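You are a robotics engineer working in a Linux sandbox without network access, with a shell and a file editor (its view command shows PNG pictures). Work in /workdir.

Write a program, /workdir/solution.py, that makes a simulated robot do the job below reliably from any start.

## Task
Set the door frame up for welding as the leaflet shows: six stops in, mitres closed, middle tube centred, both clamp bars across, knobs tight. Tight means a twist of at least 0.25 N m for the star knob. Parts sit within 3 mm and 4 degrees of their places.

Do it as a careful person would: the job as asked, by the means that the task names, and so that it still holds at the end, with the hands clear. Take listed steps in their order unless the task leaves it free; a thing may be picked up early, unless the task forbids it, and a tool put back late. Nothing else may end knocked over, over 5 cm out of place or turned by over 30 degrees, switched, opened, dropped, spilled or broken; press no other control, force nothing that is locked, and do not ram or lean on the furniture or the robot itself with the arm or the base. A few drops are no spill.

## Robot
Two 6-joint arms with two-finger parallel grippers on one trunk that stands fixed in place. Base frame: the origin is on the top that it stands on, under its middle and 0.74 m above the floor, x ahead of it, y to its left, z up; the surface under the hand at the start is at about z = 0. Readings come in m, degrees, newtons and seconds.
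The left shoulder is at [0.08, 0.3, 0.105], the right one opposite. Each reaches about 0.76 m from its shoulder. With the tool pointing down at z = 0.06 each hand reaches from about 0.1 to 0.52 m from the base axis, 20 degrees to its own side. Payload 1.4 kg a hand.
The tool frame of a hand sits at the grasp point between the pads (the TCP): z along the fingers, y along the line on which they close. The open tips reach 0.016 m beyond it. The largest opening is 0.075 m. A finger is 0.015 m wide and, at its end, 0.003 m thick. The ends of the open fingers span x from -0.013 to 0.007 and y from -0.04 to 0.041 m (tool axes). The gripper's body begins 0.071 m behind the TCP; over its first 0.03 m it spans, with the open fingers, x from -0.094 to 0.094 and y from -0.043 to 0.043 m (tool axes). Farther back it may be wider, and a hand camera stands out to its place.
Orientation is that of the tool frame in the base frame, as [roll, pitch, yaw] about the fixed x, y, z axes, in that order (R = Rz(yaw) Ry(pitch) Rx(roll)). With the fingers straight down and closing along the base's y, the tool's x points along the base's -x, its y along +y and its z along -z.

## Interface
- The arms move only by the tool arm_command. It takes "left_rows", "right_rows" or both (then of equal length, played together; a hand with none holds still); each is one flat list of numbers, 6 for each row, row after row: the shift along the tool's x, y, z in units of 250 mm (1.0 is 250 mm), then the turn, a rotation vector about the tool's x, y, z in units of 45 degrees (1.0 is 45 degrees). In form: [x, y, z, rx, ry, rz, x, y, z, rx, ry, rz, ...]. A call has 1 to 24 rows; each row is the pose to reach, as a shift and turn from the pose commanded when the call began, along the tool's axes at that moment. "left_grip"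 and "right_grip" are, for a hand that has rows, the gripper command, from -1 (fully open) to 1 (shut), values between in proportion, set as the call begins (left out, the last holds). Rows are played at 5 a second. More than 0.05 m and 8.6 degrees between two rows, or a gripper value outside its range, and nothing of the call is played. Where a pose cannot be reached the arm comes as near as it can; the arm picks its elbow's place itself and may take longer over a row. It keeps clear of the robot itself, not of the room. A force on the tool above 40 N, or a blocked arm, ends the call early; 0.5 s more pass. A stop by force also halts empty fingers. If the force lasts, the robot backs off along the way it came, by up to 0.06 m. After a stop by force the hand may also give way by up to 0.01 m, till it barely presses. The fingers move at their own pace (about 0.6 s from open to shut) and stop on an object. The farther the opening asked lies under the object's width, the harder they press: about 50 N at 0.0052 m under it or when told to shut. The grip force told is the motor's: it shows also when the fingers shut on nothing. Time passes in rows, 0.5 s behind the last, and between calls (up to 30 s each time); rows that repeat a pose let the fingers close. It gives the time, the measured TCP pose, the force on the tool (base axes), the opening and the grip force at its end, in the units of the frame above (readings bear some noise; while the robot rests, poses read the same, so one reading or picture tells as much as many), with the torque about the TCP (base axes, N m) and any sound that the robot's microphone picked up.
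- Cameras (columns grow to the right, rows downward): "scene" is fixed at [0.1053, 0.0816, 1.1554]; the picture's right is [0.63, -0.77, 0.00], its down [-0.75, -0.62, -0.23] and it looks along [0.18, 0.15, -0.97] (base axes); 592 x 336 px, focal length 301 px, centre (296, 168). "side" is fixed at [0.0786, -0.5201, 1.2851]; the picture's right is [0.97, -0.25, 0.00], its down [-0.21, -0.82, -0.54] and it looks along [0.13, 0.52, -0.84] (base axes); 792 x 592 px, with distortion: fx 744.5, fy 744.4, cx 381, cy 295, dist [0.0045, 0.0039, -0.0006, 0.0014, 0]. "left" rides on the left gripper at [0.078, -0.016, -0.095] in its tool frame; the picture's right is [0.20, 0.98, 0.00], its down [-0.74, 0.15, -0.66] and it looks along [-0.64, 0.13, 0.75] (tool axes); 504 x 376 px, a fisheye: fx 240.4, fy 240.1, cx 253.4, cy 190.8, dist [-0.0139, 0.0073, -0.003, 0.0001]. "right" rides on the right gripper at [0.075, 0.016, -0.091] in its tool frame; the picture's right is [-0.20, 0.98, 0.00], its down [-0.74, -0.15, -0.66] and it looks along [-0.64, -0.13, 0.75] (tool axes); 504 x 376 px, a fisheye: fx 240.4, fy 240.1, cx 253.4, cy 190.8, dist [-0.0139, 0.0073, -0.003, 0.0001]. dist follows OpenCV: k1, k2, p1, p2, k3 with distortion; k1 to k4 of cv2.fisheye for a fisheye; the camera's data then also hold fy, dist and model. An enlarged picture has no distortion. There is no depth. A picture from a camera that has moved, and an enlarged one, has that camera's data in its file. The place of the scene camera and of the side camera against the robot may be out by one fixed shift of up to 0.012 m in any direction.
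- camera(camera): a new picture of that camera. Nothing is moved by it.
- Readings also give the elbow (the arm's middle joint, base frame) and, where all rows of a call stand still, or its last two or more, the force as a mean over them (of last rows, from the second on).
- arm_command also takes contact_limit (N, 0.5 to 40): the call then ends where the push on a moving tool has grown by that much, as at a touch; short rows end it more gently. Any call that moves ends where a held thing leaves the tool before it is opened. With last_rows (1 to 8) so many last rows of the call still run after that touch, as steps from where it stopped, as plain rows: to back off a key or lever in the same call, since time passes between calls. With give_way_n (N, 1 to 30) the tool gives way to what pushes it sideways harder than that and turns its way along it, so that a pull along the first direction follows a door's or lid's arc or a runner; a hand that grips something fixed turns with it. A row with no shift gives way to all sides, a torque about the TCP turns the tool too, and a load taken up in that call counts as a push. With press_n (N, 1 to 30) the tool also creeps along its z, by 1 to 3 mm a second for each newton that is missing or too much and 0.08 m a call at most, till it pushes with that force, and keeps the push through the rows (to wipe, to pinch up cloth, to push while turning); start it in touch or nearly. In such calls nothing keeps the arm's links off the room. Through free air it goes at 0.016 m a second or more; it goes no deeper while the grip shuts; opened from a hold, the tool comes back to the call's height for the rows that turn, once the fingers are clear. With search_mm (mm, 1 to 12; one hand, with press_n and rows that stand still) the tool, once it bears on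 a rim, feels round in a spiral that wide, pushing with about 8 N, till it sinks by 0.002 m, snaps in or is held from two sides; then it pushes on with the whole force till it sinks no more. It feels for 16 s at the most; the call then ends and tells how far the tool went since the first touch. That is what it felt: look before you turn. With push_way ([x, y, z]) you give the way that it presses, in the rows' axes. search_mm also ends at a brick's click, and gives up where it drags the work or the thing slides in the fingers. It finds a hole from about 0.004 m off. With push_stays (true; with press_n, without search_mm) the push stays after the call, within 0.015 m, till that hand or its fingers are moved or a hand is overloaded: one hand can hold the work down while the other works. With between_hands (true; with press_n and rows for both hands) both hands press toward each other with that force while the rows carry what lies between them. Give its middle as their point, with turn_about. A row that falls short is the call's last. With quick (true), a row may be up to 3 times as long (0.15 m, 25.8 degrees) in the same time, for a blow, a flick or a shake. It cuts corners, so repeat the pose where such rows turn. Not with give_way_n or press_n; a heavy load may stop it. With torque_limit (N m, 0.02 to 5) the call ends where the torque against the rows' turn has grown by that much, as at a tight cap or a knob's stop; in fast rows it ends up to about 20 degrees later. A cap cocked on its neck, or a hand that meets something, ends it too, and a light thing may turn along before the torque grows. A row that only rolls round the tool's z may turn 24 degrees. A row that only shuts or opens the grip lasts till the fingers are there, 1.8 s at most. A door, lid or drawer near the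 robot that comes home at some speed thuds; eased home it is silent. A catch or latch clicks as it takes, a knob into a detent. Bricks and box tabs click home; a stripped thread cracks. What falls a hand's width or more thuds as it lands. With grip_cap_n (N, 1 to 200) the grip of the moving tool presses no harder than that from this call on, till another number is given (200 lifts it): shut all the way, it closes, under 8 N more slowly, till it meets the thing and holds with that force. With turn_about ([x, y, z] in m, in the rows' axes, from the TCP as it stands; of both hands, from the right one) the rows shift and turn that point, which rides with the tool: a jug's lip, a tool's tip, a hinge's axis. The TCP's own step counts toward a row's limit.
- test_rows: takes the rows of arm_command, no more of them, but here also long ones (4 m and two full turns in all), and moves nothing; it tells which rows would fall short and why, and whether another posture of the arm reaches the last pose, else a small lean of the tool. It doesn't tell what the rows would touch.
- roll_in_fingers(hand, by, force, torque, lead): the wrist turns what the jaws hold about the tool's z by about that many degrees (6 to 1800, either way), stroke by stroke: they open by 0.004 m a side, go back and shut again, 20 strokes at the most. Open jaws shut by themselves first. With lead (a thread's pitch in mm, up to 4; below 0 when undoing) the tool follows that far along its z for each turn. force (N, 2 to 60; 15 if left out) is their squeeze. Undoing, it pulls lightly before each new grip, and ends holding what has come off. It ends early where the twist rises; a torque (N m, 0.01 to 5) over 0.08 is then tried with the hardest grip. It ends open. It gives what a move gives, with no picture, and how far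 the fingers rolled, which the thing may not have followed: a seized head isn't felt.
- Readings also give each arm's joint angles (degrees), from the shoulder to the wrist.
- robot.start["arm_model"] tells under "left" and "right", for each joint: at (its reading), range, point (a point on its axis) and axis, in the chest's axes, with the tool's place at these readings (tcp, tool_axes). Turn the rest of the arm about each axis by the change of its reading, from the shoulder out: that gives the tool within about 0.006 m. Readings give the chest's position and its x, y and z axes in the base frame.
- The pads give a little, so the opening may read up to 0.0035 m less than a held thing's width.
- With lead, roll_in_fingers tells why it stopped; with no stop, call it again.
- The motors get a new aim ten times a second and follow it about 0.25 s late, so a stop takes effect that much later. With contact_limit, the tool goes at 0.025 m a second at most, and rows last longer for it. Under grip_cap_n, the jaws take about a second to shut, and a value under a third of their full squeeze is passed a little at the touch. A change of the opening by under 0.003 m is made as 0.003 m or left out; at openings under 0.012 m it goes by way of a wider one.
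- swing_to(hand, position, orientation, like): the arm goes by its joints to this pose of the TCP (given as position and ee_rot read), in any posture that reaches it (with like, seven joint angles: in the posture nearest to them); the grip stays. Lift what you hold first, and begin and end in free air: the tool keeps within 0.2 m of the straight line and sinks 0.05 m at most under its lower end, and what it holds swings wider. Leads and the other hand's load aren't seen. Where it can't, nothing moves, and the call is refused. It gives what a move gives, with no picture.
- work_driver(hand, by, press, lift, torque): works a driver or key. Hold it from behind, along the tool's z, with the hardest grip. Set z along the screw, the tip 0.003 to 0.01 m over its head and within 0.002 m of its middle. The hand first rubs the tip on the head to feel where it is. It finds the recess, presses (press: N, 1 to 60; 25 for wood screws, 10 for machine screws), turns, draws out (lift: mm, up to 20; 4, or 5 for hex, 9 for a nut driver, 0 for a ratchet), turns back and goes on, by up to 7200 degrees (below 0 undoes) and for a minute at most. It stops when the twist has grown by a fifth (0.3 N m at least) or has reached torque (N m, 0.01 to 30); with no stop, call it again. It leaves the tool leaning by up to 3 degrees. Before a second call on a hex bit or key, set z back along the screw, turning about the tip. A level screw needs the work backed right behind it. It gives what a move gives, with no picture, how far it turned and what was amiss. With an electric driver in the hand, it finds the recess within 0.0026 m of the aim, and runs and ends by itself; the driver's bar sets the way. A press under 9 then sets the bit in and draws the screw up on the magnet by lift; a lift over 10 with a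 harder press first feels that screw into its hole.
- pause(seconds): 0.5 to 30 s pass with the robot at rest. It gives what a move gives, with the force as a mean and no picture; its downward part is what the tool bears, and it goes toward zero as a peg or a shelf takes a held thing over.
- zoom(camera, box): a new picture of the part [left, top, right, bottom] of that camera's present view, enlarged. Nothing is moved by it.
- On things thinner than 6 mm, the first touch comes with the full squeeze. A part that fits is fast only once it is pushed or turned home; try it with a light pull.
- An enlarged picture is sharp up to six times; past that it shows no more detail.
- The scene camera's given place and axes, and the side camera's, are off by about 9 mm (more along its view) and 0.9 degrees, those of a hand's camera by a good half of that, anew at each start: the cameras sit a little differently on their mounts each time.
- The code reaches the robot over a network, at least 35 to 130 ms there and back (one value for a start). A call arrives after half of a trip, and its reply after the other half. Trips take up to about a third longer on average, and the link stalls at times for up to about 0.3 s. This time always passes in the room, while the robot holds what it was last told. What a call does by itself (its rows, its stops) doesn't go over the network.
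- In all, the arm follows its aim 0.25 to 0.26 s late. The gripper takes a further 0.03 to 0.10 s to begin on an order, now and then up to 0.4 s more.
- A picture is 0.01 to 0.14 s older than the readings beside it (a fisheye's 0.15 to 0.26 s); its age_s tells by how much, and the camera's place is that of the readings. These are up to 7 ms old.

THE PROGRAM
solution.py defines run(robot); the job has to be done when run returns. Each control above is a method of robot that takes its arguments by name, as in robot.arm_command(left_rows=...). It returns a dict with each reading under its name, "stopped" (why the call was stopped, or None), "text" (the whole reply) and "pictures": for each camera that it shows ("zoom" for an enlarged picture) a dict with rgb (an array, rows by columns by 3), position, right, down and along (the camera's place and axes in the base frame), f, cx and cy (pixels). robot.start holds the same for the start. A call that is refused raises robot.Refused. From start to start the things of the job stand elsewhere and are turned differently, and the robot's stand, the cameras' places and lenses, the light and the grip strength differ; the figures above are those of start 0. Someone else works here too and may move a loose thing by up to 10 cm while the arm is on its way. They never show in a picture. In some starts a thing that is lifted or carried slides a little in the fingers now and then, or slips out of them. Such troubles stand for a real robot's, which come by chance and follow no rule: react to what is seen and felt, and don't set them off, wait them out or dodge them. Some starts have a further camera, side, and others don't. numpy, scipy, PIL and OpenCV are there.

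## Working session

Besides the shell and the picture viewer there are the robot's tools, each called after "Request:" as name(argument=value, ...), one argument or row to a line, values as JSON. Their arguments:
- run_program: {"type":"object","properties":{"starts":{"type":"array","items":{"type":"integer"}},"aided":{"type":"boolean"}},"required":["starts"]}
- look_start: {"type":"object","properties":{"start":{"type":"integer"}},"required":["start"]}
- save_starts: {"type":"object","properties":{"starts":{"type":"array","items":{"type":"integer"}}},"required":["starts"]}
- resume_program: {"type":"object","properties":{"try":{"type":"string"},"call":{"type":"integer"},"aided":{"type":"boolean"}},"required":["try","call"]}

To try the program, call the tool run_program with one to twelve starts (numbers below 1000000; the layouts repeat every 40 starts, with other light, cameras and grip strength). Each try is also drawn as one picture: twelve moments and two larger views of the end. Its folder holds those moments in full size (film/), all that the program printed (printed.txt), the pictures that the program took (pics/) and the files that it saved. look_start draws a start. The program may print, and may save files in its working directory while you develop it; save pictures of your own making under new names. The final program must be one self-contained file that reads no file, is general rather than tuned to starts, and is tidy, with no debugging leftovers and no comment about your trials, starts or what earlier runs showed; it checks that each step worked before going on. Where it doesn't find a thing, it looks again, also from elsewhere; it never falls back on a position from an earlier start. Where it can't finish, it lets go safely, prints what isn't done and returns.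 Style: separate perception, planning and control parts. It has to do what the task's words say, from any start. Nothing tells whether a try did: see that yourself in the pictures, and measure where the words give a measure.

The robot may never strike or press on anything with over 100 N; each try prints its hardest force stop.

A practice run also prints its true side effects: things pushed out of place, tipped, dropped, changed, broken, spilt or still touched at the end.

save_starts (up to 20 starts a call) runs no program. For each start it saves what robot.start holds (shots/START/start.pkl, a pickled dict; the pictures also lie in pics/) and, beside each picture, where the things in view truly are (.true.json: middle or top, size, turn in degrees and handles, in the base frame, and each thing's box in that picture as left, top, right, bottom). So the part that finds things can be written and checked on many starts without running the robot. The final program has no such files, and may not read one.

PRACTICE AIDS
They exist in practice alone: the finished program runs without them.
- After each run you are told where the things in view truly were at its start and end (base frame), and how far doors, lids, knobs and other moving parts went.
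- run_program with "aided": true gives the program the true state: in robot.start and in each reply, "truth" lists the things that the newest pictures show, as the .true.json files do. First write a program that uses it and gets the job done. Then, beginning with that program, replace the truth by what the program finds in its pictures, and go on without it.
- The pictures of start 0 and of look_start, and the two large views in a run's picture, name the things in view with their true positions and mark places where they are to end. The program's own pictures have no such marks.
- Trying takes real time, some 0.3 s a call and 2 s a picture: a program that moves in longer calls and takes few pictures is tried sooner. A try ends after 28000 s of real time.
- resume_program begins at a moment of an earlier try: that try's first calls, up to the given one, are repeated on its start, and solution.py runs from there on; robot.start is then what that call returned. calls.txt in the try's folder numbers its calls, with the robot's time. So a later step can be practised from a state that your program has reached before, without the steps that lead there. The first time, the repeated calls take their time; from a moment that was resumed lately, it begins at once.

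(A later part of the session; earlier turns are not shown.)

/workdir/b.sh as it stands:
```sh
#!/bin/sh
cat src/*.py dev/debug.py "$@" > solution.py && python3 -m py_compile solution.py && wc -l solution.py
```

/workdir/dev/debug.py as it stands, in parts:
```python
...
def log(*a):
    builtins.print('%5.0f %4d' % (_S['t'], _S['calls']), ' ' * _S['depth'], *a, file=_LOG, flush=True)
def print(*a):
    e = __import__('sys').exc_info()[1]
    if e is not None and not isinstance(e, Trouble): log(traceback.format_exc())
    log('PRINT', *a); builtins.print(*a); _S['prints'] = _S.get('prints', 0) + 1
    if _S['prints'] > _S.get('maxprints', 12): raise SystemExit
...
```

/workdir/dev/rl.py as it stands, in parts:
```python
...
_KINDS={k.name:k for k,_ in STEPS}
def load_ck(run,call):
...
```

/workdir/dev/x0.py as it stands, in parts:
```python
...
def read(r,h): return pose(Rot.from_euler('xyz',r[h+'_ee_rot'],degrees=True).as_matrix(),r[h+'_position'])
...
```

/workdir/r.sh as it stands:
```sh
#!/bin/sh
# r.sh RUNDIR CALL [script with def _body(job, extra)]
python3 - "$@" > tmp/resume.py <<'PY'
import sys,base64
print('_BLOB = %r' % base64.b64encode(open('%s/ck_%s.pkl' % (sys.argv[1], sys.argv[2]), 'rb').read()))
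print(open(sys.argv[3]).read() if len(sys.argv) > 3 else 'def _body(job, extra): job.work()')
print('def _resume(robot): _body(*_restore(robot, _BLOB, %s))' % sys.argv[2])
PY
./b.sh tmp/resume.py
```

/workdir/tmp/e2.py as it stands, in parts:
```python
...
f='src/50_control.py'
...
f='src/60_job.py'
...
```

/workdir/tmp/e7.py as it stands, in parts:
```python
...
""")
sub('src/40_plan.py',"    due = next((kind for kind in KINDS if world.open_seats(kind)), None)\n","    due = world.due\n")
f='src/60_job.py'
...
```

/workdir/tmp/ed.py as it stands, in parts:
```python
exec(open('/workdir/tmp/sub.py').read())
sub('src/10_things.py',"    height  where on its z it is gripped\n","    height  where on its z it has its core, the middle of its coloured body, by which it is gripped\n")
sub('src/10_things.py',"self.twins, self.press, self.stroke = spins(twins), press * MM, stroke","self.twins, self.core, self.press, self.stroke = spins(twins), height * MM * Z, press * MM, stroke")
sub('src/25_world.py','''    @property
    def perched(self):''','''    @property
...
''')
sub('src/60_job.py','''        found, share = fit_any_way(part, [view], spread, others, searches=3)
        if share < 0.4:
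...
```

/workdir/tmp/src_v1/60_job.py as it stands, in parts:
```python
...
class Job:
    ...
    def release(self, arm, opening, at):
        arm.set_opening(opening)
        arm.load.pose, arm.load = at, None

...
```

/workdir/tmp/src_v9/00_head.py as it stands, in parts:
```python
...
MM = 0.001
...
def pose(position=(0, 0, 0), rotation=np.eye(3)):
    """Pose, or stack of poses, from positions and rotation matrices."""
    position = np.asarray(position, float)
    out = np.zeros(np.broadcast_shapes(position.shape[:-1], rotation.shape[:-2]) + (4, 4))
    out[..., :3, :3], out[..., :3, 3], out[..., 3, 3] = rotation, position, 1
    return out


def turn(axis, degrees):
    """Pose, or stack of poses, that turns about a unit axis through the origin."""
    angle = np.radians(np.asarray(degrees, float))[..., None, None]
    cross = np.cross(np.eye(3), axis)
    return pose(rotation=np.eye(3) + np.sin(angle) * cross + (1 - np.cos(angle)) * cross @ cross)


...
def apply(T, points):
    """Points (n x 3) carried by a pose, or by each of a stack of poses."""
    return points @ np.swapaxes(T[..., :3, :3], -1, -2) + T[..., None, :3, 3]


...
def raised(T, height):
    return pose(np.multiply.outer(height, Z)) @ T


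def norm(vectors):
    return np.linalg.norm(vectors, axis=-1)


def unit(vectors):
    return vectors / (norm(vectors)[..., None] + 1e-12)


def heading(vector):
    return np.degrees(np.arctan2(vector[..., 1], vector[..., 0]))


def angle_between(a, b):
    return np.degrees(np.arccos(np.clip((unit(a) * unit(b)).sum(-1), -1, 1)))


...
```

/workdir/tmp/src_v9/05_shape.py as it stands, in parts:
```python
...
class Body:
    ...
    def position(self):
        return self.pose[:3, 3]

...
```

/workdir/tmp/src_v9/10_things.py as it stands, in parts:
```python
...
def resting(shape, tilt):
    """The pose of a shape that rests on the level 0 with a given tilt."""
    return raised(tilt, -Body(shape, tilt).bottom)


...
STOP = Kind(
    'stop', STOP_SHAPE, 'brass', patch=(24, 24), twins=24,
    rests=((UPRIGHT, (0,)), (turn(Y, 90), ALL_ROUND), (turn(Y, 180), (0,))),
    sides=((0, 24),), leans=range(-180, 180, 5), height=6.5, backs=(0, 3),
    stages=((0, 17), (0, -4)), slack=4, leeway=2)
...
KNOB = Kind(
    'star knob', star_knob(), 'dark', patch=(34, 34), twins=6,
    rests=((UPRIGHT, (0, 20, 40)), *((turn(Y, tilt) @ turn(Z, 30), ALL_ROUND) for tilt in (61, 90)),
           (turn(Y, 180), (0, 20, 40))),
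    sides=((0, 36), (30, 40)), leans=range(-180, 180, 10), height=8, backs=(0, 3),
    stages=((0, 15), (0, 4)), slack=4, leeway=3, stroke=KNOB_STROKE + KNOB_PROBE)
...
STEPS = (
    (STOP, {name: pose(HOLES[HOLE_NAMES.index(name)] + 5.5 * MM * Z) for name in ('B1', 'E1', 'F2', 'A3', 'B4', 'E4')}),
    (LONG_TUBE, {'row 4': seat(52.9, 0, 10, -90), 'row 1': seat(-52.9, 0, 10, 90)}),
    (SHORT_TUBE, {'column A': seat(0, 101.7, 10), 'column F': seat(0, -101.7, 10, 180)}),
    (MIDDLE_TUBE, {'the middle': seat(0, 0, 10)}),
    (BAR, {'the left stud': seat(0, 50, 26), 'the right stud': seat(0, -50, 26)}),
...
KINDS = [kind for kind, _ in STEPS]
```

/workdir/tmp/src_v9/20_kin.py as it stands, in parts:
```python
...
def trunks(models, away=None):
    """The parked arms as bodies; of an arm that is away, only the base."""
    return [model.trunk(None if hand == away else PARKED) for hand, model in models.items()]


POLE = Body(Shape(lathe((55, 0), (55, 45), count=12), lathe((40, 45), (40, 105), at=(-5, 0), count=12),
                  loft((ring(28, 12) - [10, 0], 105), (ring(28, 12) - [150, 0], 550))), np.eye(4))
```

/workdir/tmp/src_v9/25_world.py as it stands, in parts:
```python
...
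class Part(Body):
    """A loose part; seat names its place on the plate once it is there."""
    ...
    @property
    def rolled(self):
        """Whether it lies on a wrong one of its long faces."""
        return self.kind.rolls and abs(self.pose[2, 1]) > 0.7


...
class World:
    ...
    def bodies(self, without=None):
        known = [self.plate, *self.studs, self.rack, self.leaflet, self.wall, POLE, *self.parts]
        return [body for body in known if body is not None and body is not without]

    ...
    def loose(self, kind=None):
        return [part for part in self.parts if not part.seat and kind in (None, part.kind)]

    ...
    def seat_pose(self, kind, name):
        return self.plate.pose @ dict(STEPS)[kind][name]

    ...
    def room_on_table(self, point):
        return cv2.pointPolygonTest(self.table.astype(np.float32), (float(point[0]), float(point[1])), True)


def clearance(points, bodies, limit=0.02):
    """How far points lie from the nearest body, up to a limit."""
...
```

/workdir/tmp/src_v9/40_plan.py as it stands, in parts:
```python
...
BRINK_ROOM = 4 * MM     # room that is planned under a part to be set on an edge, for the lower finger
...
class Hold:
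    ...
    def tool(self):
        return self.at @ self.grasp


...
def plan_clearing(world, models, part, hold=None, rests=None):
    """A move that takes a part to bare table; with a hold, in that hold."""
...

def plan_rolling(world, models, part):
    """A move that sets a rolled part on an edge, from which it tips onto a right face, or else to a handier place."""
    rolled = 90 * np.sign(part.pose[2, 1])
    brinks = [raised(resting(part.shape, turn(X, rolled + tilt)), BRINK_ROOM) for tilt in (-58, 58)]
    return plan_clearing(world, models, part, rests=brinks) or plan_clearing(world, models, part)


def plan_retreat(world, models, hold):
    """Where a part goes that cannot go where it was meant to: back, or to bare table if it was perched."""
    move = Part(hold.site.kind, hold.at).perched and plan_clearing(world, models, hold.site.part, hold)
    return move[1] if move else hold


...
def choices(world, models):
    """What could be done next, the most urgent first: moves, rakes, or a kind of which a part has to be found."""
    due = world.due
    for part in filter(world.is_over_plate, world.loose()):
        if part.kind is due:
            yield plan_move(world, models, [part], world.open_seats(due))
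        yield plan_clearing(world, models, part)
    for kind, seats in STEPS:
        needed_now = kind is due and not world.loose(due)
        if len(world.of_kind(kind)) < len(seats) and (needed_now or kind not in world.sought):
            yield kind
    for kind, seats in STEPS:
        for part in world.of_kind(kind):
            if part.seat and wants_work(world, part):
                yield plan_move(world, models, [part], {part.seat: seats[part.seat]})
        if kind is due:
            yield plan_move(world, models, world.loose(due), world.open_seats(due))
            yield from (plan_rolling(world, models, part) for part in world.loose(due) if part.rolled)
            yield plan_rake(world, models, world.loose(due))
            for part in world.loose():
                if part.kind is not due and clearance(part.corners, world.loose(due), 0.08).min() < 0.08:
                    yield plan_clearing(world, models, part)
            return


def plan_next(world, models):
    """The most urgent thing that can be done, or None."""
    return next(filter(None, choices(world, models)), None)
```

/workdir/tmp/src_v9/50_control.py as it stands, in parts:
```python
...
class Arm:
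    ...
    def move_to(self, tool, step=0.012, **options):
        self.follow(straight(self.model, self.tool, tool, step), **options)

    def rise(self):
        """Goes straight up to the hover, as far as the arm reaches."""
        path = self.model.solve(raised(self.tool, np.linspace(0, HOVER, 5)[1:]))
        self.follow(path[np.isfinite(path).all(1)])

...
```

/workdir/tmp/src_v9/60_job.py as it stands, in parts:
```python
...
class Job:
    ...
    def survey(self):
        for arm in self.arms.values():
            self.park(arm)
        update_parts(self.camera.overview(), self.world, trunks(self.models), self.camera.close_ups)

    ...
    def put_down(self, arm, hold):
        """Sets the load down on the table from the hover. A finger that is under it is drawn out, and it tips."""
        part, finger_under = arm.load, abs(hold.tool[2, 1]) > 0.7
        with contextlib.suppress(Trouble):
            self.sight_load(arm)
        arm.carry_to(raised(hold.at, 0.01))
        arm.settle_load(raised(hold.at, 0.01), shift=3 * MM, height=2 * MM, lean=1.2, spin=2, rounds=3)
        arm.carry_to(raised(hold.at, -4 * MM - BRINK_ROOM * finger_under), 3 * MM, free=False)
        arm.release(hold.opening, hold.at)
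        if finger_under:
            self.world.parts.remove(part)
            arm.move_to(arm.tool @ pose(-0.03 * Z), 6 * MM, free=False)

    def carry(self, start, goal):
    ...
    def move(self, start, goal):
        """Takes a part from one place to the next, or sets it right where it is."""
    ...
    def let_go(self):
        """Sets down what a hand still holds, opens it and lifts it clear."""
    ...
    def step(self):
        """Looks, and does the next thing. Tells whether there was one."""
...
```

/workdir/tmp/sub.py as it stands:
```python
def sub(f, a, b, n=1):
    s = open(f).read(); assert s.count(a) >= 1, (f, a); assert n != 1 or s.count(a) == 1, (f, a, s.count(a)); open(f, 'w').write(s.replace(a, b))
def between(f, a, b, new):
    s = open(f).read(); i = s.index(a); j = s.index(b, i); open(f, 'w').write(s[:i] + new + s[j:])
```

```bash
cd /workdir && python3 - <<'E'
exec(open('tmp/sub.py').read())
sub('src/10_things.py', "sides=((0, 36), (30, 40)), leans=range(-180, 180, 10), height=8, backs=(0, 3),", "sides=((0, 36), (30, 40)), leans=range(-180, 180, 10), height=8, backs=(0, 3, 7.5),")
sub('src/25_world.py', '''    def rolled(self):
        """Whether it lies on a wrong one of its long faces."""
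        return self.kind.rolls and abs(self.pose[2, 1]) > 0.7
''', '''    def overturned(self):
        """Whether it lies on a wrong one of its long faces or, if it is a knob, on its star."""
        return self.pose[2, 2] < -0.7 if self.kind is KNOB else self.kind.rolls and abs(self.pose[2, 1]) > 0.7
''')
between('src/40_plan.py', 'def plan_rolling(', 'def plan_retreat(', '''def plan_tipping(world, models, part):
    """A move that sets an overturned part on an edge, from which it tips on, or else down in a handier place."""
    if part.kind is KNOB:
        brinks = [resting(part.shape, turn(Y, 100) @ turn(Z, 30))]
    else:
        rolled = 90 * np.sign(part.pose[2, 1])
        brinks = [raised(resting(part.shape, turn(X, rolled + tilt)), BRINK_ROOM) for tilt in (-58, 58)]
    return plan_clearing(world, models, part, rests=brinks) or plan_clearing(world, models, part)


''')
sub('src/40_plan.py', "yield from (plan_rolling(world, models, part) for part in world.loose(due) if part.rolled)", "yield from (plan_tipping(world, models, part) for part in world.loose(due) if part.overturned)")
sub('src/60_job.py', '''        if finger_under:
            self.world.parts.remove(part)
            arm.move_to(arm.tool @ pose(-0.03 * Z), 6 * MM, free=False)
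''', '''        if finger_under:
            arm.move_to(arm.tool @ pose(-0.03 * Z), 6 * MM, free=False)
''')
sub('src/60_job.py', '''        arm.release(hold.opening, hold.at)
        if finger_under:
''', '''        arm.release(hold.opening, hold.at)
        if finger_under or (part.kind is KNOB and hold.at[2, 2] < 0.9):
            self.world.parts.remove(part)       # it tips, and has to be found anew
        if finger_under:
''')
sub('src/60_job.py', '"""Sets the load down on the table from the hover. A finger that is under it is drawn out, and it tips."""', '"""Sets the load down on the table from the hover. A finger that is under it is drawn out."""')
E
cat dev/lib.py | head -20
cat > tmp/allrests.py <<'E'
exec(open('/workdir/dev/rl.py').read())
import multiprocessing as mp, copy
def one(job):
    run,call,kn,ri,seed=job
    w,ms,st=load_ck(run,call); w.failures.clear(); kind=_KINDS[kn]; rng=np.random.default_rng(seed)
    # everything before the kind's last seat is set
    w.parts=[]; w.tight=set(); w.sought=set(KINDS)
    for k,seats in STEPS:
        names=list(seats)
        if k is kind: rng.shuffle(names); names=names[:-1]
        for n in names:
            p=Part(k,w.seat_pose(k,n)); p.seat=n; w.parts.append(p); w.settings[k,n]=1
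            if k is KNOB: w.tight.add(n)
        if k is kind: break
    for _ in range(1000):
        at=pose([rng.uniform(.12,.55),w.plate.position[1]+rng.uniform(-.45,.45),0])@turn(Z,rng.uniform(0,360))@kind.rests[ri][0]
        p=Part(kind,at)
        if clearance(apply(at,kind.shape.skin),[*w.bodies(),*trunks(ms),POLE]).min()>.006 and w.room_on_table(p.position)>.08: break
    w.parts.append(p); out=[]; t0=time.process_time(); where=(p.position[:2]*1e3).round()
    for _ in range(8):
        m=plan_next(w,ms)
        if not m or isinstance(m,Kind): out.append('FAIL'); break
        if isinstance(m,Rake):
            d=(m.end-m.start)[:3,3];m.part.pose=pose(d-.01*unit(d))@m.part.pose; out.append('RAKE'); continue
        a,b=m; out.append('%s%d/%d'%(a.hand[0].upper(),angle_between(a.tool[:3,2],-Z),angle_between(b.tool[:3,2],-Z)))
        if b.site.seat: out.append('ok'); break
        p.pose=b.at
        if kind is KNOB and -.5<b.at[2,2]<-.1:
            t=(61,90)[seed%2]; R=turn(unit(np.cross(Z,b.at[:3,2])),t-100)@pose([0,0,0],b.at[:3,:3]); p.pose=pose([*b.at[:2,3],0])@resting(kind.shape,R); out.append('tip%d'%t)
        elif kind.rolls and abs(b.tool[2,1])>.7:
            p.pose=pose([*b.at[:2,3],0])@turn(Z,heading(b.at[:3,0]))@kind.rests[0][0]; out.append('tip')
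    return '%s %s rest %d %s: %s  cpu %.0f'%(run[4:],kn,ri,where,' '.join(out),time.process_time()-t0)
if __name__=='__main__':
    jobs=[]
    cks=[('047_start120',1327),('047_start115',None),('047_start121',None),('047_start110',None)]
    for run,call in cks:
        call=call or min(int(f.split('_')[-1][:-4]) for f in glob.glob(f'/workdir/runs/{run}/ck_*'))
        for kn in sys.argv[2:]:
            for ri in range(1,len(_KINDS[kn].rests)):
                jobs+=[(run,call,kn,ri,len(jobs)+s) for s in range(int(sys.argv[1]))]
    with mp.Pool(os.cpu_count()) as P:
        for r in P.imap(one,jobs): print(r,flush=True)
E
nproc; OMP_NUM_THREADS=1 timeout 570 python3 tmp/allrests.py 3 "star knob"
```

```text
import glob,sys,pickle
sys.path.insert(0,'/workdir/tmp')
from grid import grid
for _f in sorted(glob.glob('/workdir/src/*.py')): exec(compile(open(_f).read(),_f,'exec'))
np.set_printoptions(linewidth=200,suppress=True,precision=2)
def overlay(view,bodies,others=(),k=1,crop=True,col=(0,0,255),size=500):
    im=view.rgb[:,:,::-1].copy();P=[view.pixels(visible_marks(b,view,[o for o in others if o is not b])[0]) for b in bodies]
    P=np.concatenate(P);lo=np.zeros(2)
    if crop and len(P):
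        c=(P.min(0)+P.max(0))/2;r=np.ptp(P,axis=0).max()/2+12;lo=c-r;k=size/(2*r)
        im=cv2.warpAffine(im,np.array([[k,0,-lo[0]*k],[0,k,-lo[1]*k]]),(size,size),flags=cv2.INTER_CUBIC)
    elif k!=1: im=cv2.warpAffine(im,np.array([[k,0,0],[0,k,0.]]),tuple(int(v*k) for v in view.size),flags=cv2.INTER_CUBIC)
    for p in (P-lo)*k: cv2.circle(im,tuple((p*16).round().astype(int).tolist()),12,col,-1,cv2.LINE_AA,4)
    return im
def label(im,t):
    cv2.putText(im,t,(3,14),0,0.5,(0,0,0),3);cv2.putText(im,t,(3,14),0,0.5,(255,255,255),1);return im
2
start120 star knob rest 1 [ 236. -169.]: R21/40 L0/0 ok  cpu 1
start120 star knob rest 1 [529. -76.]: R29/29 L41/20 ok  cpu 2
start120 star knob rest 1 [248. 527.]: L11/50 L0/0 ok  cpu 1
start120 star knob rest 2 [222. 515.]: L10/19 L41/20 ok  cpu 2
start120 star knob rest 2 [340. 673.]: L10/39 L41/20 ok  cpu 1
start120 star knob rest 2 [143. 139.]: L10/19 L41/20 ok  cpu 2
start120 star knob rest 3 [142. 559.]: L30/50 tip61 L11/50 L0/0 ok  cpu 3
start120 star knob rest 3 [506. 492.]: L40/40 tip90 L10/19 L41/20 ok  cpu 4
start120 star knob rest 3 [494. 146.]: L10/10 R40/40 tip61 L52/10 ok  cpu 6
start115 star knob rest 1 [428. 212.]: L11/50 R0/0 ok  cpu 1
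start115 star knob rest 1 [209. 134.]: L31/30 R10/10 ok  cpu 1
start115 star knob rest 1 [184. 223.]: L31/30 R10/10 ok  cpu 1
start115 star knob rest 2 [ 527. -442.]: R31/33 R41/20 ok  cpu 2
start115 star knob rest 2 [488. 118.]: L20/9 R41/20 ok  cpu 2
start115 star knob rest 2 [ 441. -555.]: R20/9 R41/20 ok  cpu 2
start115 star knob rest 3 [ 366. -480.]: R30/50 tip90 L50/40 R0/0 ok  cpu 3
start115 star knob rest 3 [ 387. -592.]: R30/50 tip61 L41/20 R10/10 ok  cpu 3
start115 star knob rest 3 [ 189. -110.]: L40/40 tip90 R20/9 R41/20 ok  cpu 4
start121 star knob rest 1 [ 428. -141.]: R9/9 R41/20 ok  cpu 2
start121 star knob rest 1 [ 518. -147.]: R19/19 L41/20 ok  cpu 1
start121 star knob rest 1 [544. 231.]: L31/30 L10/10 ok  cpu 1
start121 star knob rest 2 [381. 245.]: L10/19 L41/20 ok  cpu 1
start121 star knob rest 2 [ 206. -314.]: R0/29 R41/20 ok  cpu 2
start121 star knob rest 2 [ 396. -278.]: R10/39 L41/20 ok  cpu 1
start121 star knob rest 3 [157. 275.]: L30/50 tip61 R31/30 L10/10 ok  cpu 4
start121 star knob rest 3 [ 458. -284.]: R30/50 tip90 L0/29 L41/20 ok  cpu 3
start121 star knob rest 3 [ 221. -333.]: R30/50 tip61 L11/50 L10/10 ok  cpu 4
start110 star knob rest 1 [520. 410.]: L19/19 L41/20 ok  cpu 1
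start110 star knob rest 1 [501. 389.]: L9/9 L41/20 ok  cpu 2
start110 star knob rest 1 [ 176. -282.]: R37/30 L10/10 ok  cpu 2
start110 star knob rest 2 [457. 480.]: L10/19 L41/20 ok  cpu 2
start110 star knob rest 2 [149. 305.]: RAKE L0/29 L41/20 ok  cpu 8
start110 star knob rest 2 [415. 575.]: L10/39 L41/20 ok  cpu 1
start110 star knob rest 3 [364. 517.]: L30/50 tip90 L10/19 L41/20 ok  cpu 4
start110 star knob rest 3 [495. -82.]: R30/50 tip61 L21/40 L0/0 ok  cpu 3
start110 star knob rest 3 [317. 541.]: L30/50 tip90 L10/19 L41/20 ok  cpu 4
```

```bash
cd /workdir && (OMP_NUM_THREADS=1 python3 tmp/allrests.py 3 "stop" "long tube" "short tube" "clamp bar" > tmp/allrests.txt 2>&1 &) ; ./r.sh runs/047_start120 1327
```

```text
2537 solution.py
```

Request:
resume_program(
  try="runs/047_start120",
  call=1327,
)

```text
start 120: the program ran to its end; ended at 2231 s after 268 calls; force stops 0; side effects: none; picture: runs/048_start120/film.png
truly, at the start (base frame, m): round stop middle [0.201, 0.041, 0.021], turned 44.0 degrees; round stop middle [0.232, 0.277, 0.021], turned 131.0 degrees; round stop middle [0.182, 0.229, 0.021], turned 52.0 degrees; round stop middle [0.404, 0.034, 0.021], turned -169.0 degrees; round stop middle [0.142, 0.117, 0.021], turned 77.0 degrees; round stop middle [0.402, -0.249, 0.021], turned -46.0 degrees; long frame tube middle [0.567, 0.555, 0.01], turned -35.0 degrees; long frame tube middle [0.408, 0.572, 0.01], turned -100.0 degrees; short frame tube middle [0.153, 0.438, 0.01], turned 52.0 degrees; short frame tube middle [0.204, 0.584, 0.01], turned -15.0 degrees; middle tube middle [0.211, 0.715, 0.01], turned -134.0 degrees; clamp bar middle [0.151, -0.056, 0.006], turned 165.0 degrees; clamp bar middle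 [0.431, -0.137, 0.006], turned 103.0 degrees; star knob middle [0.234, -0.167, 0.015], turned 164.0 degrees; star knob middle [0.415, -0.028, 0.015], turned 92.0 degrees; door frame leaflet middle [0.623, 0.182, 0.133], turned -76.0 degrees
truly, at the end (base frame, m): round stop middle [0.425, 0.325, 0.03], turned 74.0 degrees; round stop middle [0.425, 0.175, 0.03], turned 26.0 degrees; round stop middle [0.275, 0.325, 0.03], turned 36.0 degrees; round stop middle [0.375, 0.375, 0.03], turned -168.0 degrees; round stop middle [0.275, 0.175, 0.03], turned 33.0 degrees; round stop middle [0.325, 0.125, 0.03], turned 164.0 degrees; long frame tube middle [0.297, 0.25, 0.034], turned -90.0 degrees; long frame tube middle [0.403, 0.25, 0.034], turned 90.0 degrees; short frame tube middle [0.35, 0.352, 0.034], turned 180.0 degrees; short frame tube middle [0.35, 0.148, 0.034], turned 0.0 degrees; middle tube middle [0.35, 0.25, 0.034], turned -179.0 degrees; clamp bar middle [0.35, 0.3, 0.05], turned -90.0 degrees; clamp bar middle [0.35, 0.201, 0.05], turned -90.0 degrees; star knob middle [0.35, 0.2, 0.07], turned 112.0 degrees; star knob middle [0.35, 0.3, 0.07], turned -112.0 degrees
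```

```bash
cd /workdir && cat runs/048_start120/printed.txt; grep -v "share 0.[012]\|stroke\|set_opening" runs/048_start120/log.txt | cut -c1-220 | head -70; cat tmp/allrests.txt
```

```text
 1740 1341   seats s69/100 s71/100 s79/100 s63/100 s75/100 s86/100 l65/100 l87/100 s85/100 s75/100 m68/100 c86/100 c91/100 s70/100
 1740 1341  survey -> n=15 new: stark[409,-16,14] seated: lon(52.9 0.1 0.1|0.2) lon(-53.1 0.9 0.0|1.0) sho(0.2 102.1 0.1|0.5) sho(-0.5 -101.1 0.2|0.9) mid(-0.3 0.2 1.0|0.8) cla(-0.3 -48.9 -0.0|1.1) cla(-0.6 51.0 -0.3|1.3
 1740 1348  planned, search refused/ok [2, 5] cpu 5
 1740 1348  move right star knob None at [409. -16.  14.] lean 40 gap 16 q [ 34.  20. 110.  16.  67. -27.] ==> right star knob None at [480. -80.  20.] lean 40 gap 16 q [ 11.  38.  90.  43.  50. 106.]
 1759 1353   fit#1 star knob share 0.60 moved [ 0.  -0.8 -4.5  0.   0.  -0.5]
 1761 1354   move_to -> err [-1.7  1.6  2.4  0.3 -0.2  0.3] F [1.2, 0.0, 1.4]
 1762 1355   settle -> True err [-0.   0.1  2.5  0.3 -0.2  0. ] F [0.2, -0.5, 2.2]
 1764 1356   move_to -> err [ 1.6  1.2  1.3  0.2 -0.1 -0. ] F [0.5, -0.3, 1.7]
 1765 1357   settle -> True err [-0.6 -0.3 -0.3 -0.1  0.4 -0. ] F [-0.4, 0.1, 0.7]
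 1776 1362   fit#2 star knob share 0.56 moved [-0.1  0.3 -1.1  2.4 -0.1  0.4]
 1776 1362   fit#3 star knob share 0.55 moved [-0.1  0.3 -1.4  2.4  0.   0.4]
 1777 1363   move_to -> err [ 0.4 -2.1 -1.  -0.2  0.1 -0.3] F [1.6, -0.7, 1.5]
 1777 1363   settle -> True err [ 0.4 -2.1 -1.  -0.2  0.1 -0.3] F [1.6, -0.7, 1.5]
 1780 1364   move_to -> err [ 1.7 -1.4  1.7 -0.2 -0.1 -0.3] F [0.0, -0.8, 1.0]
 1793 1370   anchor -> right [ 0.1  -0.05  0.08 -0.03  0.2  -0.  ] None
 1793 1388   seats s69/100 s72/100 s79/100 s64/100 s75/100 s85/100 l61/100 l87/100 s85/100 s74/100 m64/100 c86/100 c93/100 s12/0 s71/100
 1793 1388  survey -> n=15 new: stark[488,-84,18] seated: lon(52.9 0.1 0.1|0.2) lon(-53.1 0.9 0.0|0.9) sho(0.2 102.1 0.1|0.5) sho(-0.5 -101.1 0.2|1.0) mid(-0.4 0.1 1.0|0.8) cla(-0.3 -48.9 -0.0|1.1) cla(-0.6 51.0 -0.3|1.3
 1793 1396  planned, search refused/ok [1, 7] cpu 4
 1793 1396  move left star knob None at [488. -84.  18.] lean 40 gap 16 q [ 35.  55.  51.  51.  61. -49.] ==> left star knob None at [340. 500.  15.] lean 11 gap 16 q [-35.  18. 105.  54.  83. -65.]
 1820 1401   fit#4 star knob share 0.51 moved [ 0.4 -2.7  4.  -0.   0.  -0.1]
 1821 1402   move_to -> err [-2.3  3.  -5.   0.6  1.3  0.2] F [0.2, 0.3, 0.2]
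 1824 1404   settle -> True err [ 0.2  0.9 -3.  -0.1  0.4 -0. ] F [4.5, -3.5, 0.9]
 1825 1405   move_to -> err [-0.2  2.4 -2.9  0.4  0.3  0.2] F [4.8, -4.0, 0.7]
 1829 1408   settle -> True err [-0.3  1.1  0.1  0.1  0.  -0. ] F [2.0, -2.3, 0.0]
 1839 1413   fit#5 star knob share 0.59 moved [ 1.4 -0.8  0.1 -0.  -0.8 -0.3]
 1839 1413   fit#6 star knob share 0.59 moved [ 1.4 -0.8  0.1  0.  -0.8 -0.3]
 1841 1414   move_to -> err [-1.   0.4 -2.9 -0.2  0.5  0.4] F [0.0, 0.3, 0.5]
 1842 1415   settle -> True err [-0.2  0.7  0.6  0.2 -0.2  0.7] F [2.6, 0.9, -0.9]
 1844 1416   move_to -> err [-0.6 -0.1  2.8  0.1 -0.1  0.4] F [-0.3, -1.5, 5.0]
 1856 1421   anchor -> left [-0.06  0.    0.31 -0.21  0.11  0.04] None
 1856 1439   seats s69/100 s72/100 s79/100 s64/100 s78/100 s85/100 l61/100 l86/100 s85/100 s74/100 m62/100 c86/100 c91/100 s9/0 s71/100
 1856 1439  survey -> n=15 new: stark[340,498,15] seated: lon(52.9 0.1 0.1|0.2) lon(-53.1 0.9 0.0|0.9) sho(0.2 102.1 0.1|0.5) sho(-0.5 -101.1 0.2|0.9) mid(-0.4 0.1 1.0|0.8) cla(-0.3 -48.9 -0.0|1.1) cla(-0.6 51.0 -0.3|1.3
 1856 1439  move left star knob None at [340. 498.  15.] lean 41 gap 16 q [-62.  22. 119.  43.  52.  86.] ==> left star knob the left stud at [358. 294.  71.] lean 20 gap 16 q [  4.  -2. 115.  52. 104.  31.]
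 1872 1443   fit#7 star knob share 0.49 moved [-1.7  2.  -3.8 -0.  -0.   0.5]
 1872 1443   fit#8 star knob share 0.48 moved [-1.7  2.  -4.   0.  -0.   0.7]
 1872 1443   fit#17 star knob share 0.48 moved [-1.7  2.  -4.1  0.  -0.   0. ]
 1876 1444   move_to -> err [ 1.1 -0.2 -0.6 -0.3 -0.1 -0.1] F [-0.1, 0.6, 0.8]
 1876 1444   settle -> True err [ 1.1 -0.2 -0.6 -0.3 -0.1 -0.1] F [-0.1, 0.6, 0.8]
 1878 1445   move_to -> err [-0.6 -1.7 -0.4 -0.3  0.1 -0.2] F [-0.7, -0.9, 1.7]
 1878 1445   settle -> True err [-0.6 -1.7 -0.4 -0.3  0.1 -0.2] F [-0.7, -0.9, 1.7]
 1888 1450   fit#39 star knob share 0.52 moved [-0.4 -0.2  0.5  0.2 -0.1 -0.2]
 1888 1450   fit#40 star knob share 0.53 moved [-0.4 -0.2  0.5  0.2 -0.1 -0.2]
 1888 1451   fit#41 plate share 0.72 moved [-1.6  0.2 -0.6  0.   0.4  0. ]
 1888 1451   sink 
 1891 1452    move_to -> err [ 0.2  0.9  0.1  0.1 -0.1 -0. ] F [0.3, -0.1, 0.9]
 1896 1457      fit#42 plate share 0.77 moved [ 1.7  0.   0.5  0.  -0.3 -0. ]
 1900 1461      fit#43 plate share 0.78 moved [-0.  -0.1 -0.5 -0.1  0.   0.1]
 1900 1461     settle -> True err [-0.   0.4 -0.3  0.1 -0.2 -1.8] F [1.9, -0.1, 0.1]
 1900 1461    guide -> 
 1902 1462    move_to -> err [ 1.1  0.9  3.   0.2 -0.3 -0.5] F [1.2, -0.4, 5.9]
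 1902 1462   sink -> True
 1902 1462   screw_on [  3.25  -1.95 113.34  52.98 103.72  30.23] [ 1.2  1.   7.   0.2 -0.3 -0.5]
 1918 1468   settle -> True err [0.8 0.2 0.4 0.1 0.2 0.2] F [-2.5, 0.5, -1.5]
 1936 1475   settle -> True err [ 0.3 -0.7  1.4  0.  -0.   0.2] F [-3.1, 0.9, -0.3]
 1954 1481   settle -> True err [ 0.8  0.5 -0.1 -0.1 -0.   0. ] F [-3.5, 0.5, -1.8]
 1971 1487   settle -> True err [-1.3  0.   0.5  0.  -0.3  0.2] F [-2.7, 1.1, -1.3]
 1988 1493   settle -> True err [-0.3  0.2  0.1  0.  -0.1 -0.1] F [-2.9, 1.5, -2.2]
 2005 1499   settle -> True err [0.2 0.9 1.  0.2 0.  0.1] F [-2.8, 1.2, -1.1]
 2022 1505   settle -> True err [-0.   0.6  0.1  0.   0.3 -0.1] F [-2.6, 1.8, -1.9]
 2038 1511   settle -> True err [ 0.6  0.7  0.5 -0.1 -0.   0.1] F [-3.3, 0.7, -2.0]
 2055 1517   settle -> True err [ 0.3  0.2 -0.5 -0.   0.  -0.1] F [-3.5, 0.8, -1.1]
 2073 1523   settle -> True err [ 0.6 -0.2 -0.1  0.2  0.   0.2] F [-1.8, 1.1, -0.6]
 2090 1529   settle -> True err [ 0.4  0.1 -0.1 -0.1 -0.1 -0.3] F [-2.6, 0.6, -2.0]
 2106 1535   settle -> True err [ 0.2 -0.  -0.1 -0.1 -0.1  0. ] F [-3.0, 0.8, -1.3]
 2124 1541   settle -> True err [-0.3  1.3 -0.1 -0.  -0.2  0.1] F [-2.9, 0.6, -1.3]
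 2142 1548   settle -> True err [ 0.9 -0.5  0.2  0.2 -0.4  0.4] F [-1.4, 0.3, -0.9]
 2159 1554   settle -> True err [ 0.5  0.3  0.1 -0.1 -0.1 -0.1] F [-2.9, 1.7, -1.8]
 2176 1560   settle -> True err [ 0.9 -0.7  0.1 -0.1  0.1 -0.4] F [-2.6, 0.7, -2.9]
 2193 1566   settle -> True err [-0.   0.2 -0.6  0.1  0.2  0. ] F [-3.2, 1.8, -2.4]
 2210 1572   settle -> True err [-0.4 -0.5 -0.7 -0.1  0.1 -0.2] F [-3.2, 0.4, -1.3]
start120 stop rest 1 [470. 615.]: L45/45 ok  cpu 0
start120 stop rest 1 [178. 157.]: L45/45 ok  cpu 1
start120 stop rest 1 [160. 334.]: L20/20 R45/45 ok  cpu 2
start120 stop rest 2 [ 370. -121.]: RAKE RAKE RAKE RAKE RAKE RAKE RAKE RAKE  cpu 27
start120 stop rest 2 [195. 578.]: RAKE RAKE RAKE RAKE RAKE RAKE RAKE RAKE  cpu 23
start120 stop rest 2 [143. 139.]: RAKE RAKE RAKE RAKE RAKE RAKE RAKE RAKE  cpu 44
start120 long tube rest 1 [142. 559.]: L0/58 tip L0/0 ok  cpu 3
start120 long tube rest 1 [506. 492.]: L10/58 tip L20/20 ok  cpu 4
start120 long tube rest 1 [203. 526.]: L0/58 tip L10/10 ok  cpu 3
start120 long tube rest 2 [428. 618.]: RAKE L0/58 tip R0/0 L0/0 ok  cpu 7
start120 long tube rest 2 [209. 540.]: L0/58 tip R0/0 L0/0 ok  cpu 4
start120 long tube rest 2 [184. 629.]: L10/58 tip L30/30 L0/0 ok  cpu 5
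start120 short tube rest 1 [527. -36.]: R20/60 tip L10/10 ok  cpu 5
start120 short tube rest 1 [488. 524.]: L10/58 tip L0/0 L10/10 ok  cpu 7
start120 short tube rest 1 [ 441. -149.]: R0/58 tip R0/0 L0/0 ok  cpu 7
start120 short tube rest 2 [456. 553.]: L10/58 tip L10/10 ok  cpu 6
start120 short tube rest 2 [ 387. -187.]: R0/58 tip R0/0 L10/10 ok  cpu 6
start120 short tube rest 2 [189. 296.]: L10/58 tip L0/0 ok  cpu 5
start120 clamp bar rest 1 [502. 647.]: L20/60 tip L0/0 ok  cpu 4
start120 clamp bar rest 1 [ 515. -163.]: R10/58 tip R0/0 L0/0 ok  cpu 6
start120 clamp bar rest 1 [544. 419.]: L30/30 L10/58 tip R10/10 L0/0 ok  cpu 10
start115 stop rest 1 [158. -44.]: L5/5 L35/55 ok  cpu 2
start115 stop rest 1 [486. 141.]: L5/5 L45/45 ok  cpu 2
start115 stop rest 1 [169. -24.]: L0/0 L45/45 ok  cpu 3
start115 stop rest 2 [157.  56.]: RAKE RAKE RAKE RAKE RAKE RAKE RAKE RAKE  cpu 49
start115 stop rest 2 [ 278. -610.]: RAKE RAKE RAKE RAKE RAKE RAKE RAKE RAKE  cpu 32
start115 stop rest 2 [427. 120.]: RAKE RAKE RAKE RAKE RAKE RAKE RAKE RAKE  cpu 30
start115 long tube rest 1 [520.  99.]: L10/58 tip L0/0 R0/0 ok  cpu 5
start115 long tube rest 1 [501.  77.]: L10/58 tip L30/30 ok  cpu 4
start115 long tube rest 1 [ 176. -593.]: R0/58 tip R10/10 R0/0 ok  cpu 5
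start115 long tube rest 2 [457. 169.]: L0/58 tip R10/10 ok  cpu 3
start115 long tube rest 2 [ 411. -576.]: R0/58 tip L0/0 R0/0 ok  cpu 5
start115 long tube rest 2 [415. 263.]: L0/58 tip L30/30 ok  cpu 4
start115 short tube rest 1 [364. 205.]: L0/58 tip L0/0 R0/0 ok  cpu 6
start115 short tube rest 1 [ 495. -393.]: R0/58 tip L10/10 ok  cpu 5
start115 short tube rest 1 [317. 230.]: L0/58 tip L10/10 ok  cpu 5
start115 short tube rest 2 [291. 193.]: L0/58 tip R10/10 ok  cpu 5
start115 short tube rest 2 [ 405. -550.]: R0/58 tip L0/0 R0/0 ok  cpu 6
start115 short tube rest 2 [227.  36.]: R0/58 tip L0/0 R10/10 ok  cpu 7
start115 clamp bar rest 1 [369. 100.]: L0/58 tip L0/0 R0/0 ok  cpu 4
start115 clamp bar rest 1 [418. 236.]: L0/58 tip L20/20 ok  cpu 3
start115 clamp bar rest 1 [ 450. -499.]: R10/58 tip L0/0 R0/0 ok  cpu 4
start121 stop rest 1 [ 420. -309.]: R0/0 R45/45 ok  cpu 1
start121 stop rest 1 [ 372. -191.]: R45/45 L0/0 ok  cpu 2
start121 stop rest 1 [ 489. -247.]: R35/55 ok  cpu 0
start121 stop rest 2 [322. 337.]: RAKE RAKE RAKE RAKE RAKE RAKE RAKE RAKE  cpu 22
start121 stop rest 2 [ 522. -317.]: RAKE RAKE RAKE RAKE RAKE RAKE RAKE RAKE  cpu 24
start121 stop rest 2 [ 536. -105.]: RAKE RAKE RAKE RAKE RAKE RAKE RAKE RAKE  cpu 26
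start121 long tube rest 1 [401. 383.]: L0/58 tip L0/0 ok  cpu 4
start121 long tube rest 1 [ 402. -381.]: R0/58 tip R20/20 ok  cpu 3
start121 long tube rest 1 [369. 409.]: L0/58 tip R0/0 ok  cpu 3
start121 long tube rest 2 [511. 318.]: L0/58 tip L10/10 ok  cpu 3
start121 long tube rest 2 [357. 478.]: L0/58 tip R0/0 ok  cpu 4
start121 long tube rest 2 [165. 206.]: R20/60 tip L0/0 L0/0 ok  cpu 5
start121 short tube rest 1 [157.  16.]: R0/58 tip R0/0 ok  cpu 5
start121 short tube rest 1 [ 494. -197.]: R0/58 tip R0/0 L10/10 ok  cpu 6
start121 short tube rest 1 [127. 489.]: L0/58 tip L0/0 L10/10 ok  cpu 7
start121 short tube rest 2 [321. 364.]: L0/58 tip L0/0 R0/0 ok  cpu 6
start121 short tube rest 2 [ 498. -175.]: R10/58 tip R0/0 ok  cpu 6
start121 short tube rest 2 [ 475. -288.]: R0/58 tip R0/0 ok  cpu 5
start121 clamp bar rest 1 [546. -40.]: L30/30 R0/58 tip R10/10 ok  cpu 6
start121 clamp bar rest 1 [307. 504.]: L0/58 tip L10/10 ok  cpu 3
start121 clamp bar rest 1 [442. 309.]: L0/58 tip R20/20 ok  cpu 3
start110 stop rest 1 [198.  37.]: L45/45 ok  cpu 0
start110 stop rest 1 [ 489. -224.]: R5/5 L45/45 ok  cpu 2
start110 stop rest 1 [218. 547.]: L45/45 ok  cpu 0
start110 stop rest 2 [164.  93.]: RAKE RAKE RAKE RAKE RAKE RAKE RAKE RAKE  cpu 43
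start110 stop rest 2 [512. -99.]: RAKE RAKE RAKE RAKE RAKE RAKE RAKE RAKE  cpu 24
start110 stop rest 2 [389. 578.]: RAKE RAKE RAKE RAKE RAKE RAKE RAKE RAKE  cpu 20
start110 long tube rest 1 [347. 478.]: L0/58 tip L30/30 L0/0 ok  cpu 5
start110 long tube rest 1 [121. 405.]: L10/58 tip R10/10 L0/0 ok  cpu 5
start110 long tube rest 1 [ 208. -259.]: R10/58 tip R20/20 ok  cpu 3
start110 long tube rest 2 [123. -92.]: R0/58 tip R30/30 ok  cpu 3
start110 long tube rest 2 [ 215. -272.]: R0/58 tip R10/10 L0/0 ok  cpu 4
start110 long tube rest 2 [442. 572.]: L10/58 tip R0/0 L0/0 ok  cpu 5
start110 short tube rest 1 [186. 297.]: L10/58 tip L0/0 ok  cpu 5
start110 short tube rest 1 [154. -22.]: L0/58 tip R10/10 L10/10 ok  cpu 6
start110 short tube rest 1 [159.  36.]: L0/58 tip L0/0 ok  cpu 4
start110 short tube rest 2 [514. 166.]: L10/58 tip L0/0 L0/0 ok  cpu 6
start110 short tube rest 2 [151. 530.]: L0/58 tip R20/20 ok  cpu 4
start110 short tube rest 2 [482. -29.]: R20/60 tip R0/0 L10/10 ok  cpu 7
start110 clamp bar rest 1 [211. 520.]: L0/58 tip R0/0 L0/0 ok  cpu 4
start110 clamp bar rest 1 [ 488. -105.]: R20/60 tip R0/0 L0/0 ok  cpu 5
start110 clamp bar rest 1 [139. 266.]: L38/38 L0/58 tip R0/0 L0/0 ok  cpu 7
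```

```bash
cd /workdir && python3 - <<'E'
exec(open('tmp/sub.py').read())
sub('src/25_world.py', '''        """Whether it lies on a wrong one of its long faces or, if it is a knob, on its star."""
        return self.pose[2, 2] < -0.7 if self.kind is KNOB else self.kind.rolls and abs(self.pose[2, 1]) > 0.7
''', '''        """Whether it lies on a wrong one of its long faces or, if it is round, stands on its head."""
        return self.kind.rolls and abs(self.pose[2, 1]) > 0.7 if self.kind.long else self.pose[2, 2] < -0.7

    @property
    def on_edge(self):
        """Whether it stands in none of the ways in which it can rest."""
        return all(abs(rest[2, 2] - self.pose[2, 2]) > 0.1 for rest, _ in self.kind.rests)
''')
sub('src/40_plan.py', '''    if part.kind is KNOB:
        brinks = [resting(part.shape, turn(Y, 100) @ turn(Z, 30))]
    else:
        rolled = 90 * np.sign(part.pose[2, 1])
        brinks = [raised(resting(part.shape, turn(X, rolled + tilt)), BRINK_ROOM) for tilt in (-58, 58)]
''', '''    if part.kind.long:
        rolled = 90 * np.sign(part.pose[2, 1])
        brinks = [raised(resting(part.shape, turn(X, rolled + tilt)), BRINK_ROOM) for tilt in (-58, 58)]
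    else:
        brinks = [resting(part.shape, turn(Y, 100) @ turn(Z, 30))]
''')
sub('src/60_job.py', "        if finger_under or (part.kind is KNOB and hold.at[2, 2] < 0.9):\n", "        if part.on_edge:\n")
sub('tmp/allrests.py', "if kind is KNOB and -.5<b.at[2,2]<-.1:\n            t=(61,90)[seed%2];", "if not kind.long and -.5<b.at[2,2]<-.1:\n            t=(61,90)[seed%2] if kind is KNOB else 90;")
E
OMP_NUM_THREADS=1 timeout 570 python3 tmp/allrests.py 4 "stop" | grep "rest 2"
cat > tmp/x_flip.py <<'E'
def _body(job, extra):
    w = job.world
    job.survey()
    part = min(w.loose(STOP), key=lambda p: norm(p.position - [.4, .03, 0]))
    for tilt in (90, 170):
        m = plan_clearing(w, job.models, part, rests=[resting(STOP.shape, turn(Y, tilt))])
        job.move(*m); job.arms[m[0].hand].rise(); job.survey()
    log('FLIPPED', [(p.position.round(3), p.pose[2, 2].round(2)) for p in w.loose(STOP)])
    spot = m[1].at[:3, 3]
    keep = min(w.loose(STOP), key=lambda p: norm(p.position - spot))
    real = w.loose
    w.loose = lambda kind=None: [p for p in real(kind) if kind is not STOP or abs(p.pose[2, 2] - 1) > .1] or real(kind)
    for i in range(8):
        try: job.step()
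        except Trouble as e:
            print('trouble', e); job.let_go()
        if any(p.seat for p in w.parts): break
    job.survey()
E
./r.sh runs/047_start120 167 tmp/x_flip.py
```

```text
start120 stop rest 2 [195. 578.]: L35/45 tip90 L25/25 L45/45 ok  cpu 4
start120 stop rest 2 [143. 139.]: R45/35 tip90 L45/45 ok  cpu 3
start120 stop rest 2 [412. -95.]: R35/45 tip90 R0/0 R45/45 ok  cpu 4
start120 stop rest 2 [217.  64.]: L45/35 tip90 L25/25 L45/45 ok  cpu 4
start115 stop rest 2 [ 197. -297.]: L45/35 tip90 L0/0 L45/45 ok  cpu 5
start115 stop rest 2 [ 232. -542.]: R35/45 tip90 L0/0 L45/45 ok  cpu 5
start115 stop rest 2 [490. -35.]: L45/35 tip90 L0/0 R45/45 ok  cpu 4
start115 stop rest 2 [139. -97.]: L45/35 tip90 L0/0 R45/45 ok  cpu 5
start121 stop rest 2 [163. 494.]: L35/45 tip90 R0/0 L45/45 ok  cpu 4
start121 stop rest 2 [158. 174.]: L35/45 tip90 L5/5 L45/45 ok  cpu 6
start121 stop rest 2 [486. 360.]: L35/45 tip90 L5/5 L45/45 ok  cpu 5
start121 stop rest 2 [169. 195.]: L35/45 tip90 L5/5 L45/45 ok  cpu 5
start110 stop rest 2 [ 134. -255.]: R35/45 tip90 R5/5 L45/45 ok  cpu 6
start110 stop rest 2 [ 234. -184.]: R45/35 tip90 R0/0 R45/45 ok  cpu 5
start110 stop rest 2 [375. 404.]: L45/35 tip90 L5/5 L45/45 ok  cpu 5
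start110 stop rest 2 [ 411. -265.]: R35/45 tip90 L0/0 L45/45 ok  cpu 5
2560 solution.py
```

Request:
resume_program(
  try="runs/047_start120",
  call=167,
)

```text
start 120: the program ran to its end; ended at 225 s after 14 calls; force stops 0; side effects: none; picture: runs/049_start120/film.png
truly, at the start (base frame, m): round stop middle [0.201, 0.041, 0.021], turned 44.0 degrees; round stop middle [0.232, 0.277, 0.021], turned 131.0 degrees; round stop middle [0.182, 0.229, 0.021], turned 52.0 degrees; round stop middle [0.404, 0.034, 0.021], turned -169.0 degrees; round stop middle [0.142, 0.117, 0.021], turned 77.0 degrees; round stop middle [0.402, -0.249, 0.021], turned -46.0 degrees; long frame tube middle [0.567, 0.555, 0.01], turned -35.0 degrees; long frame tube middle [0.408, 0.572, 0.01], turned -100.0 degrees; short frame tube middle [0.153, 0.438, 0.01], turned 52.0 degrees; short frame tube middle [0.204, 0.584, 0.01], turned -15.0 degrees; middle tube middle [0.211, 0.715, 0.01], turned -134.0 degrees; clamp bar middle [0.151, -0.056, 0.006], turned 165.0 degrees; clamp bar middle [0.431, -0.137, 0.006], turned 103.0 degrees; star knob middle [0.234, -0.167, 0.015], turned 164.0 degrees; star knob middle [0.415, -0.028, 0.015], turned 92.0 degrees; door frame leaflet middle [0.623, 0.182, 0.133], turned -76.0 degrees
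truly, at the end (base frame, m): round stop middle [0.201, 0.041, 0.021], turned 44.0 degrees; round stop middle [0.232, 0.277, 0.021], turned 131.0 degrees; round stop middle [0.275, 0.325, 0.03], turned 36.0 degrees; round stop middle [0.404, 0.034, 0.021], turned -169.0 degrees; round stop middle [0.142, 0.117, 0.021], turned 77.0 degrees; round stop middle [0.402, -0.249, 0.021], turned -46.0 degrees; long frame tube middle [0.567, 0.555, 0.01], turned -35.0 degrees; long frame tube middle [0.408, 0.572, 0.01], turned -100.0 degrees; short frame tube middle [0.153, 0.438, 0.01], turned 52.0 degrees; short frame tube middle [0.204, 0.584, 0.01], turned -15.0 degrees; middle tube middle [0.211, 0.715, 0.01], turned -134.0 degrees; clamp bar middle [0.151, -0.056, 0.006], turned 165.0 degrees; clamp bar middle [0.431, -0.137, 0.006], turned 103.0 degrees; star knob middle [0.234, -0.167, 0.015], turned 164.0 degrees; star knob middle [0.415, -0.028, 0.015], turned 92.0 degrees
Traceback (most recent call last):
  File "solution.py", line 2536, in run
    try: globals().get('_resume', _run)(_Robot(robot))
         ~~~~~~~~~~~~~~~~~~~~~~~~~~~~~~^^^^^^^^^^^^^^^
  File "solution.py", line 2560, in _resume
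    def _resume(robot): _body(*_restore(robot, _BLOB, 167))
                        ~~~~~^^^^^^^^^^^^^^^^^^^^^^^^^^^^^^
  File "solution.py", line 2547, in _body
    job.move(*m); job.arms[m[0].hand].rise(); job.survey()
    ~~~~~~~~^^^^
TypeError: <run_path>._wrap.<locals>.g() argument after * must be an iterable, not NoneType
```

```bash
cd /workdir && cat > tmp/x_flip.py <<'E'
def _body(job, extra):
    w = job.world
    job.survey()
    spot = np.array([.4, .03, 0])
    for tilts in ((80, 70), (170, 160)):
        part = min(w.loose(STOP), key=lambda p: norm(p.position - spot))
        log('PART', part.position, part.pose[:3, 2])
        m = next(filter(None, (plan_clearing(w, job.models, part, rests=[resting(STOP.shape, turn(Y, t))]) for t in tilts)))
        job.move(*m); job.arms[m[0].hand].rise(); spot = m[1].at[:3, 3]
        if part in w.parts: w.parts.remove(part)
        job.survey()
    log('FLIPPED', [(p.position.round(3), p.pose[2, 2].round(2)) for p in w.loose(STOP)])
    others = sorted(w.loose(STOP), key=lambda p: norm(p.position - spot))[1:]
    real = w.loose
    w.loose = lambda kind=None: [p for p in real(kind) if p not in others]
    n = sum(bool(p.seat) for p in w.parts)
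    for i in range(8):
        try: job.step()
        except Trouble as e:
            print('trouble', e); job.let_go()
        if sum(bool(p.seat) for p in w.parts) > n: break
    job.survey()
E
./r.sh runs/047_start120 167 tmp/x_flip.py
```

```text
2564 solution.py
```

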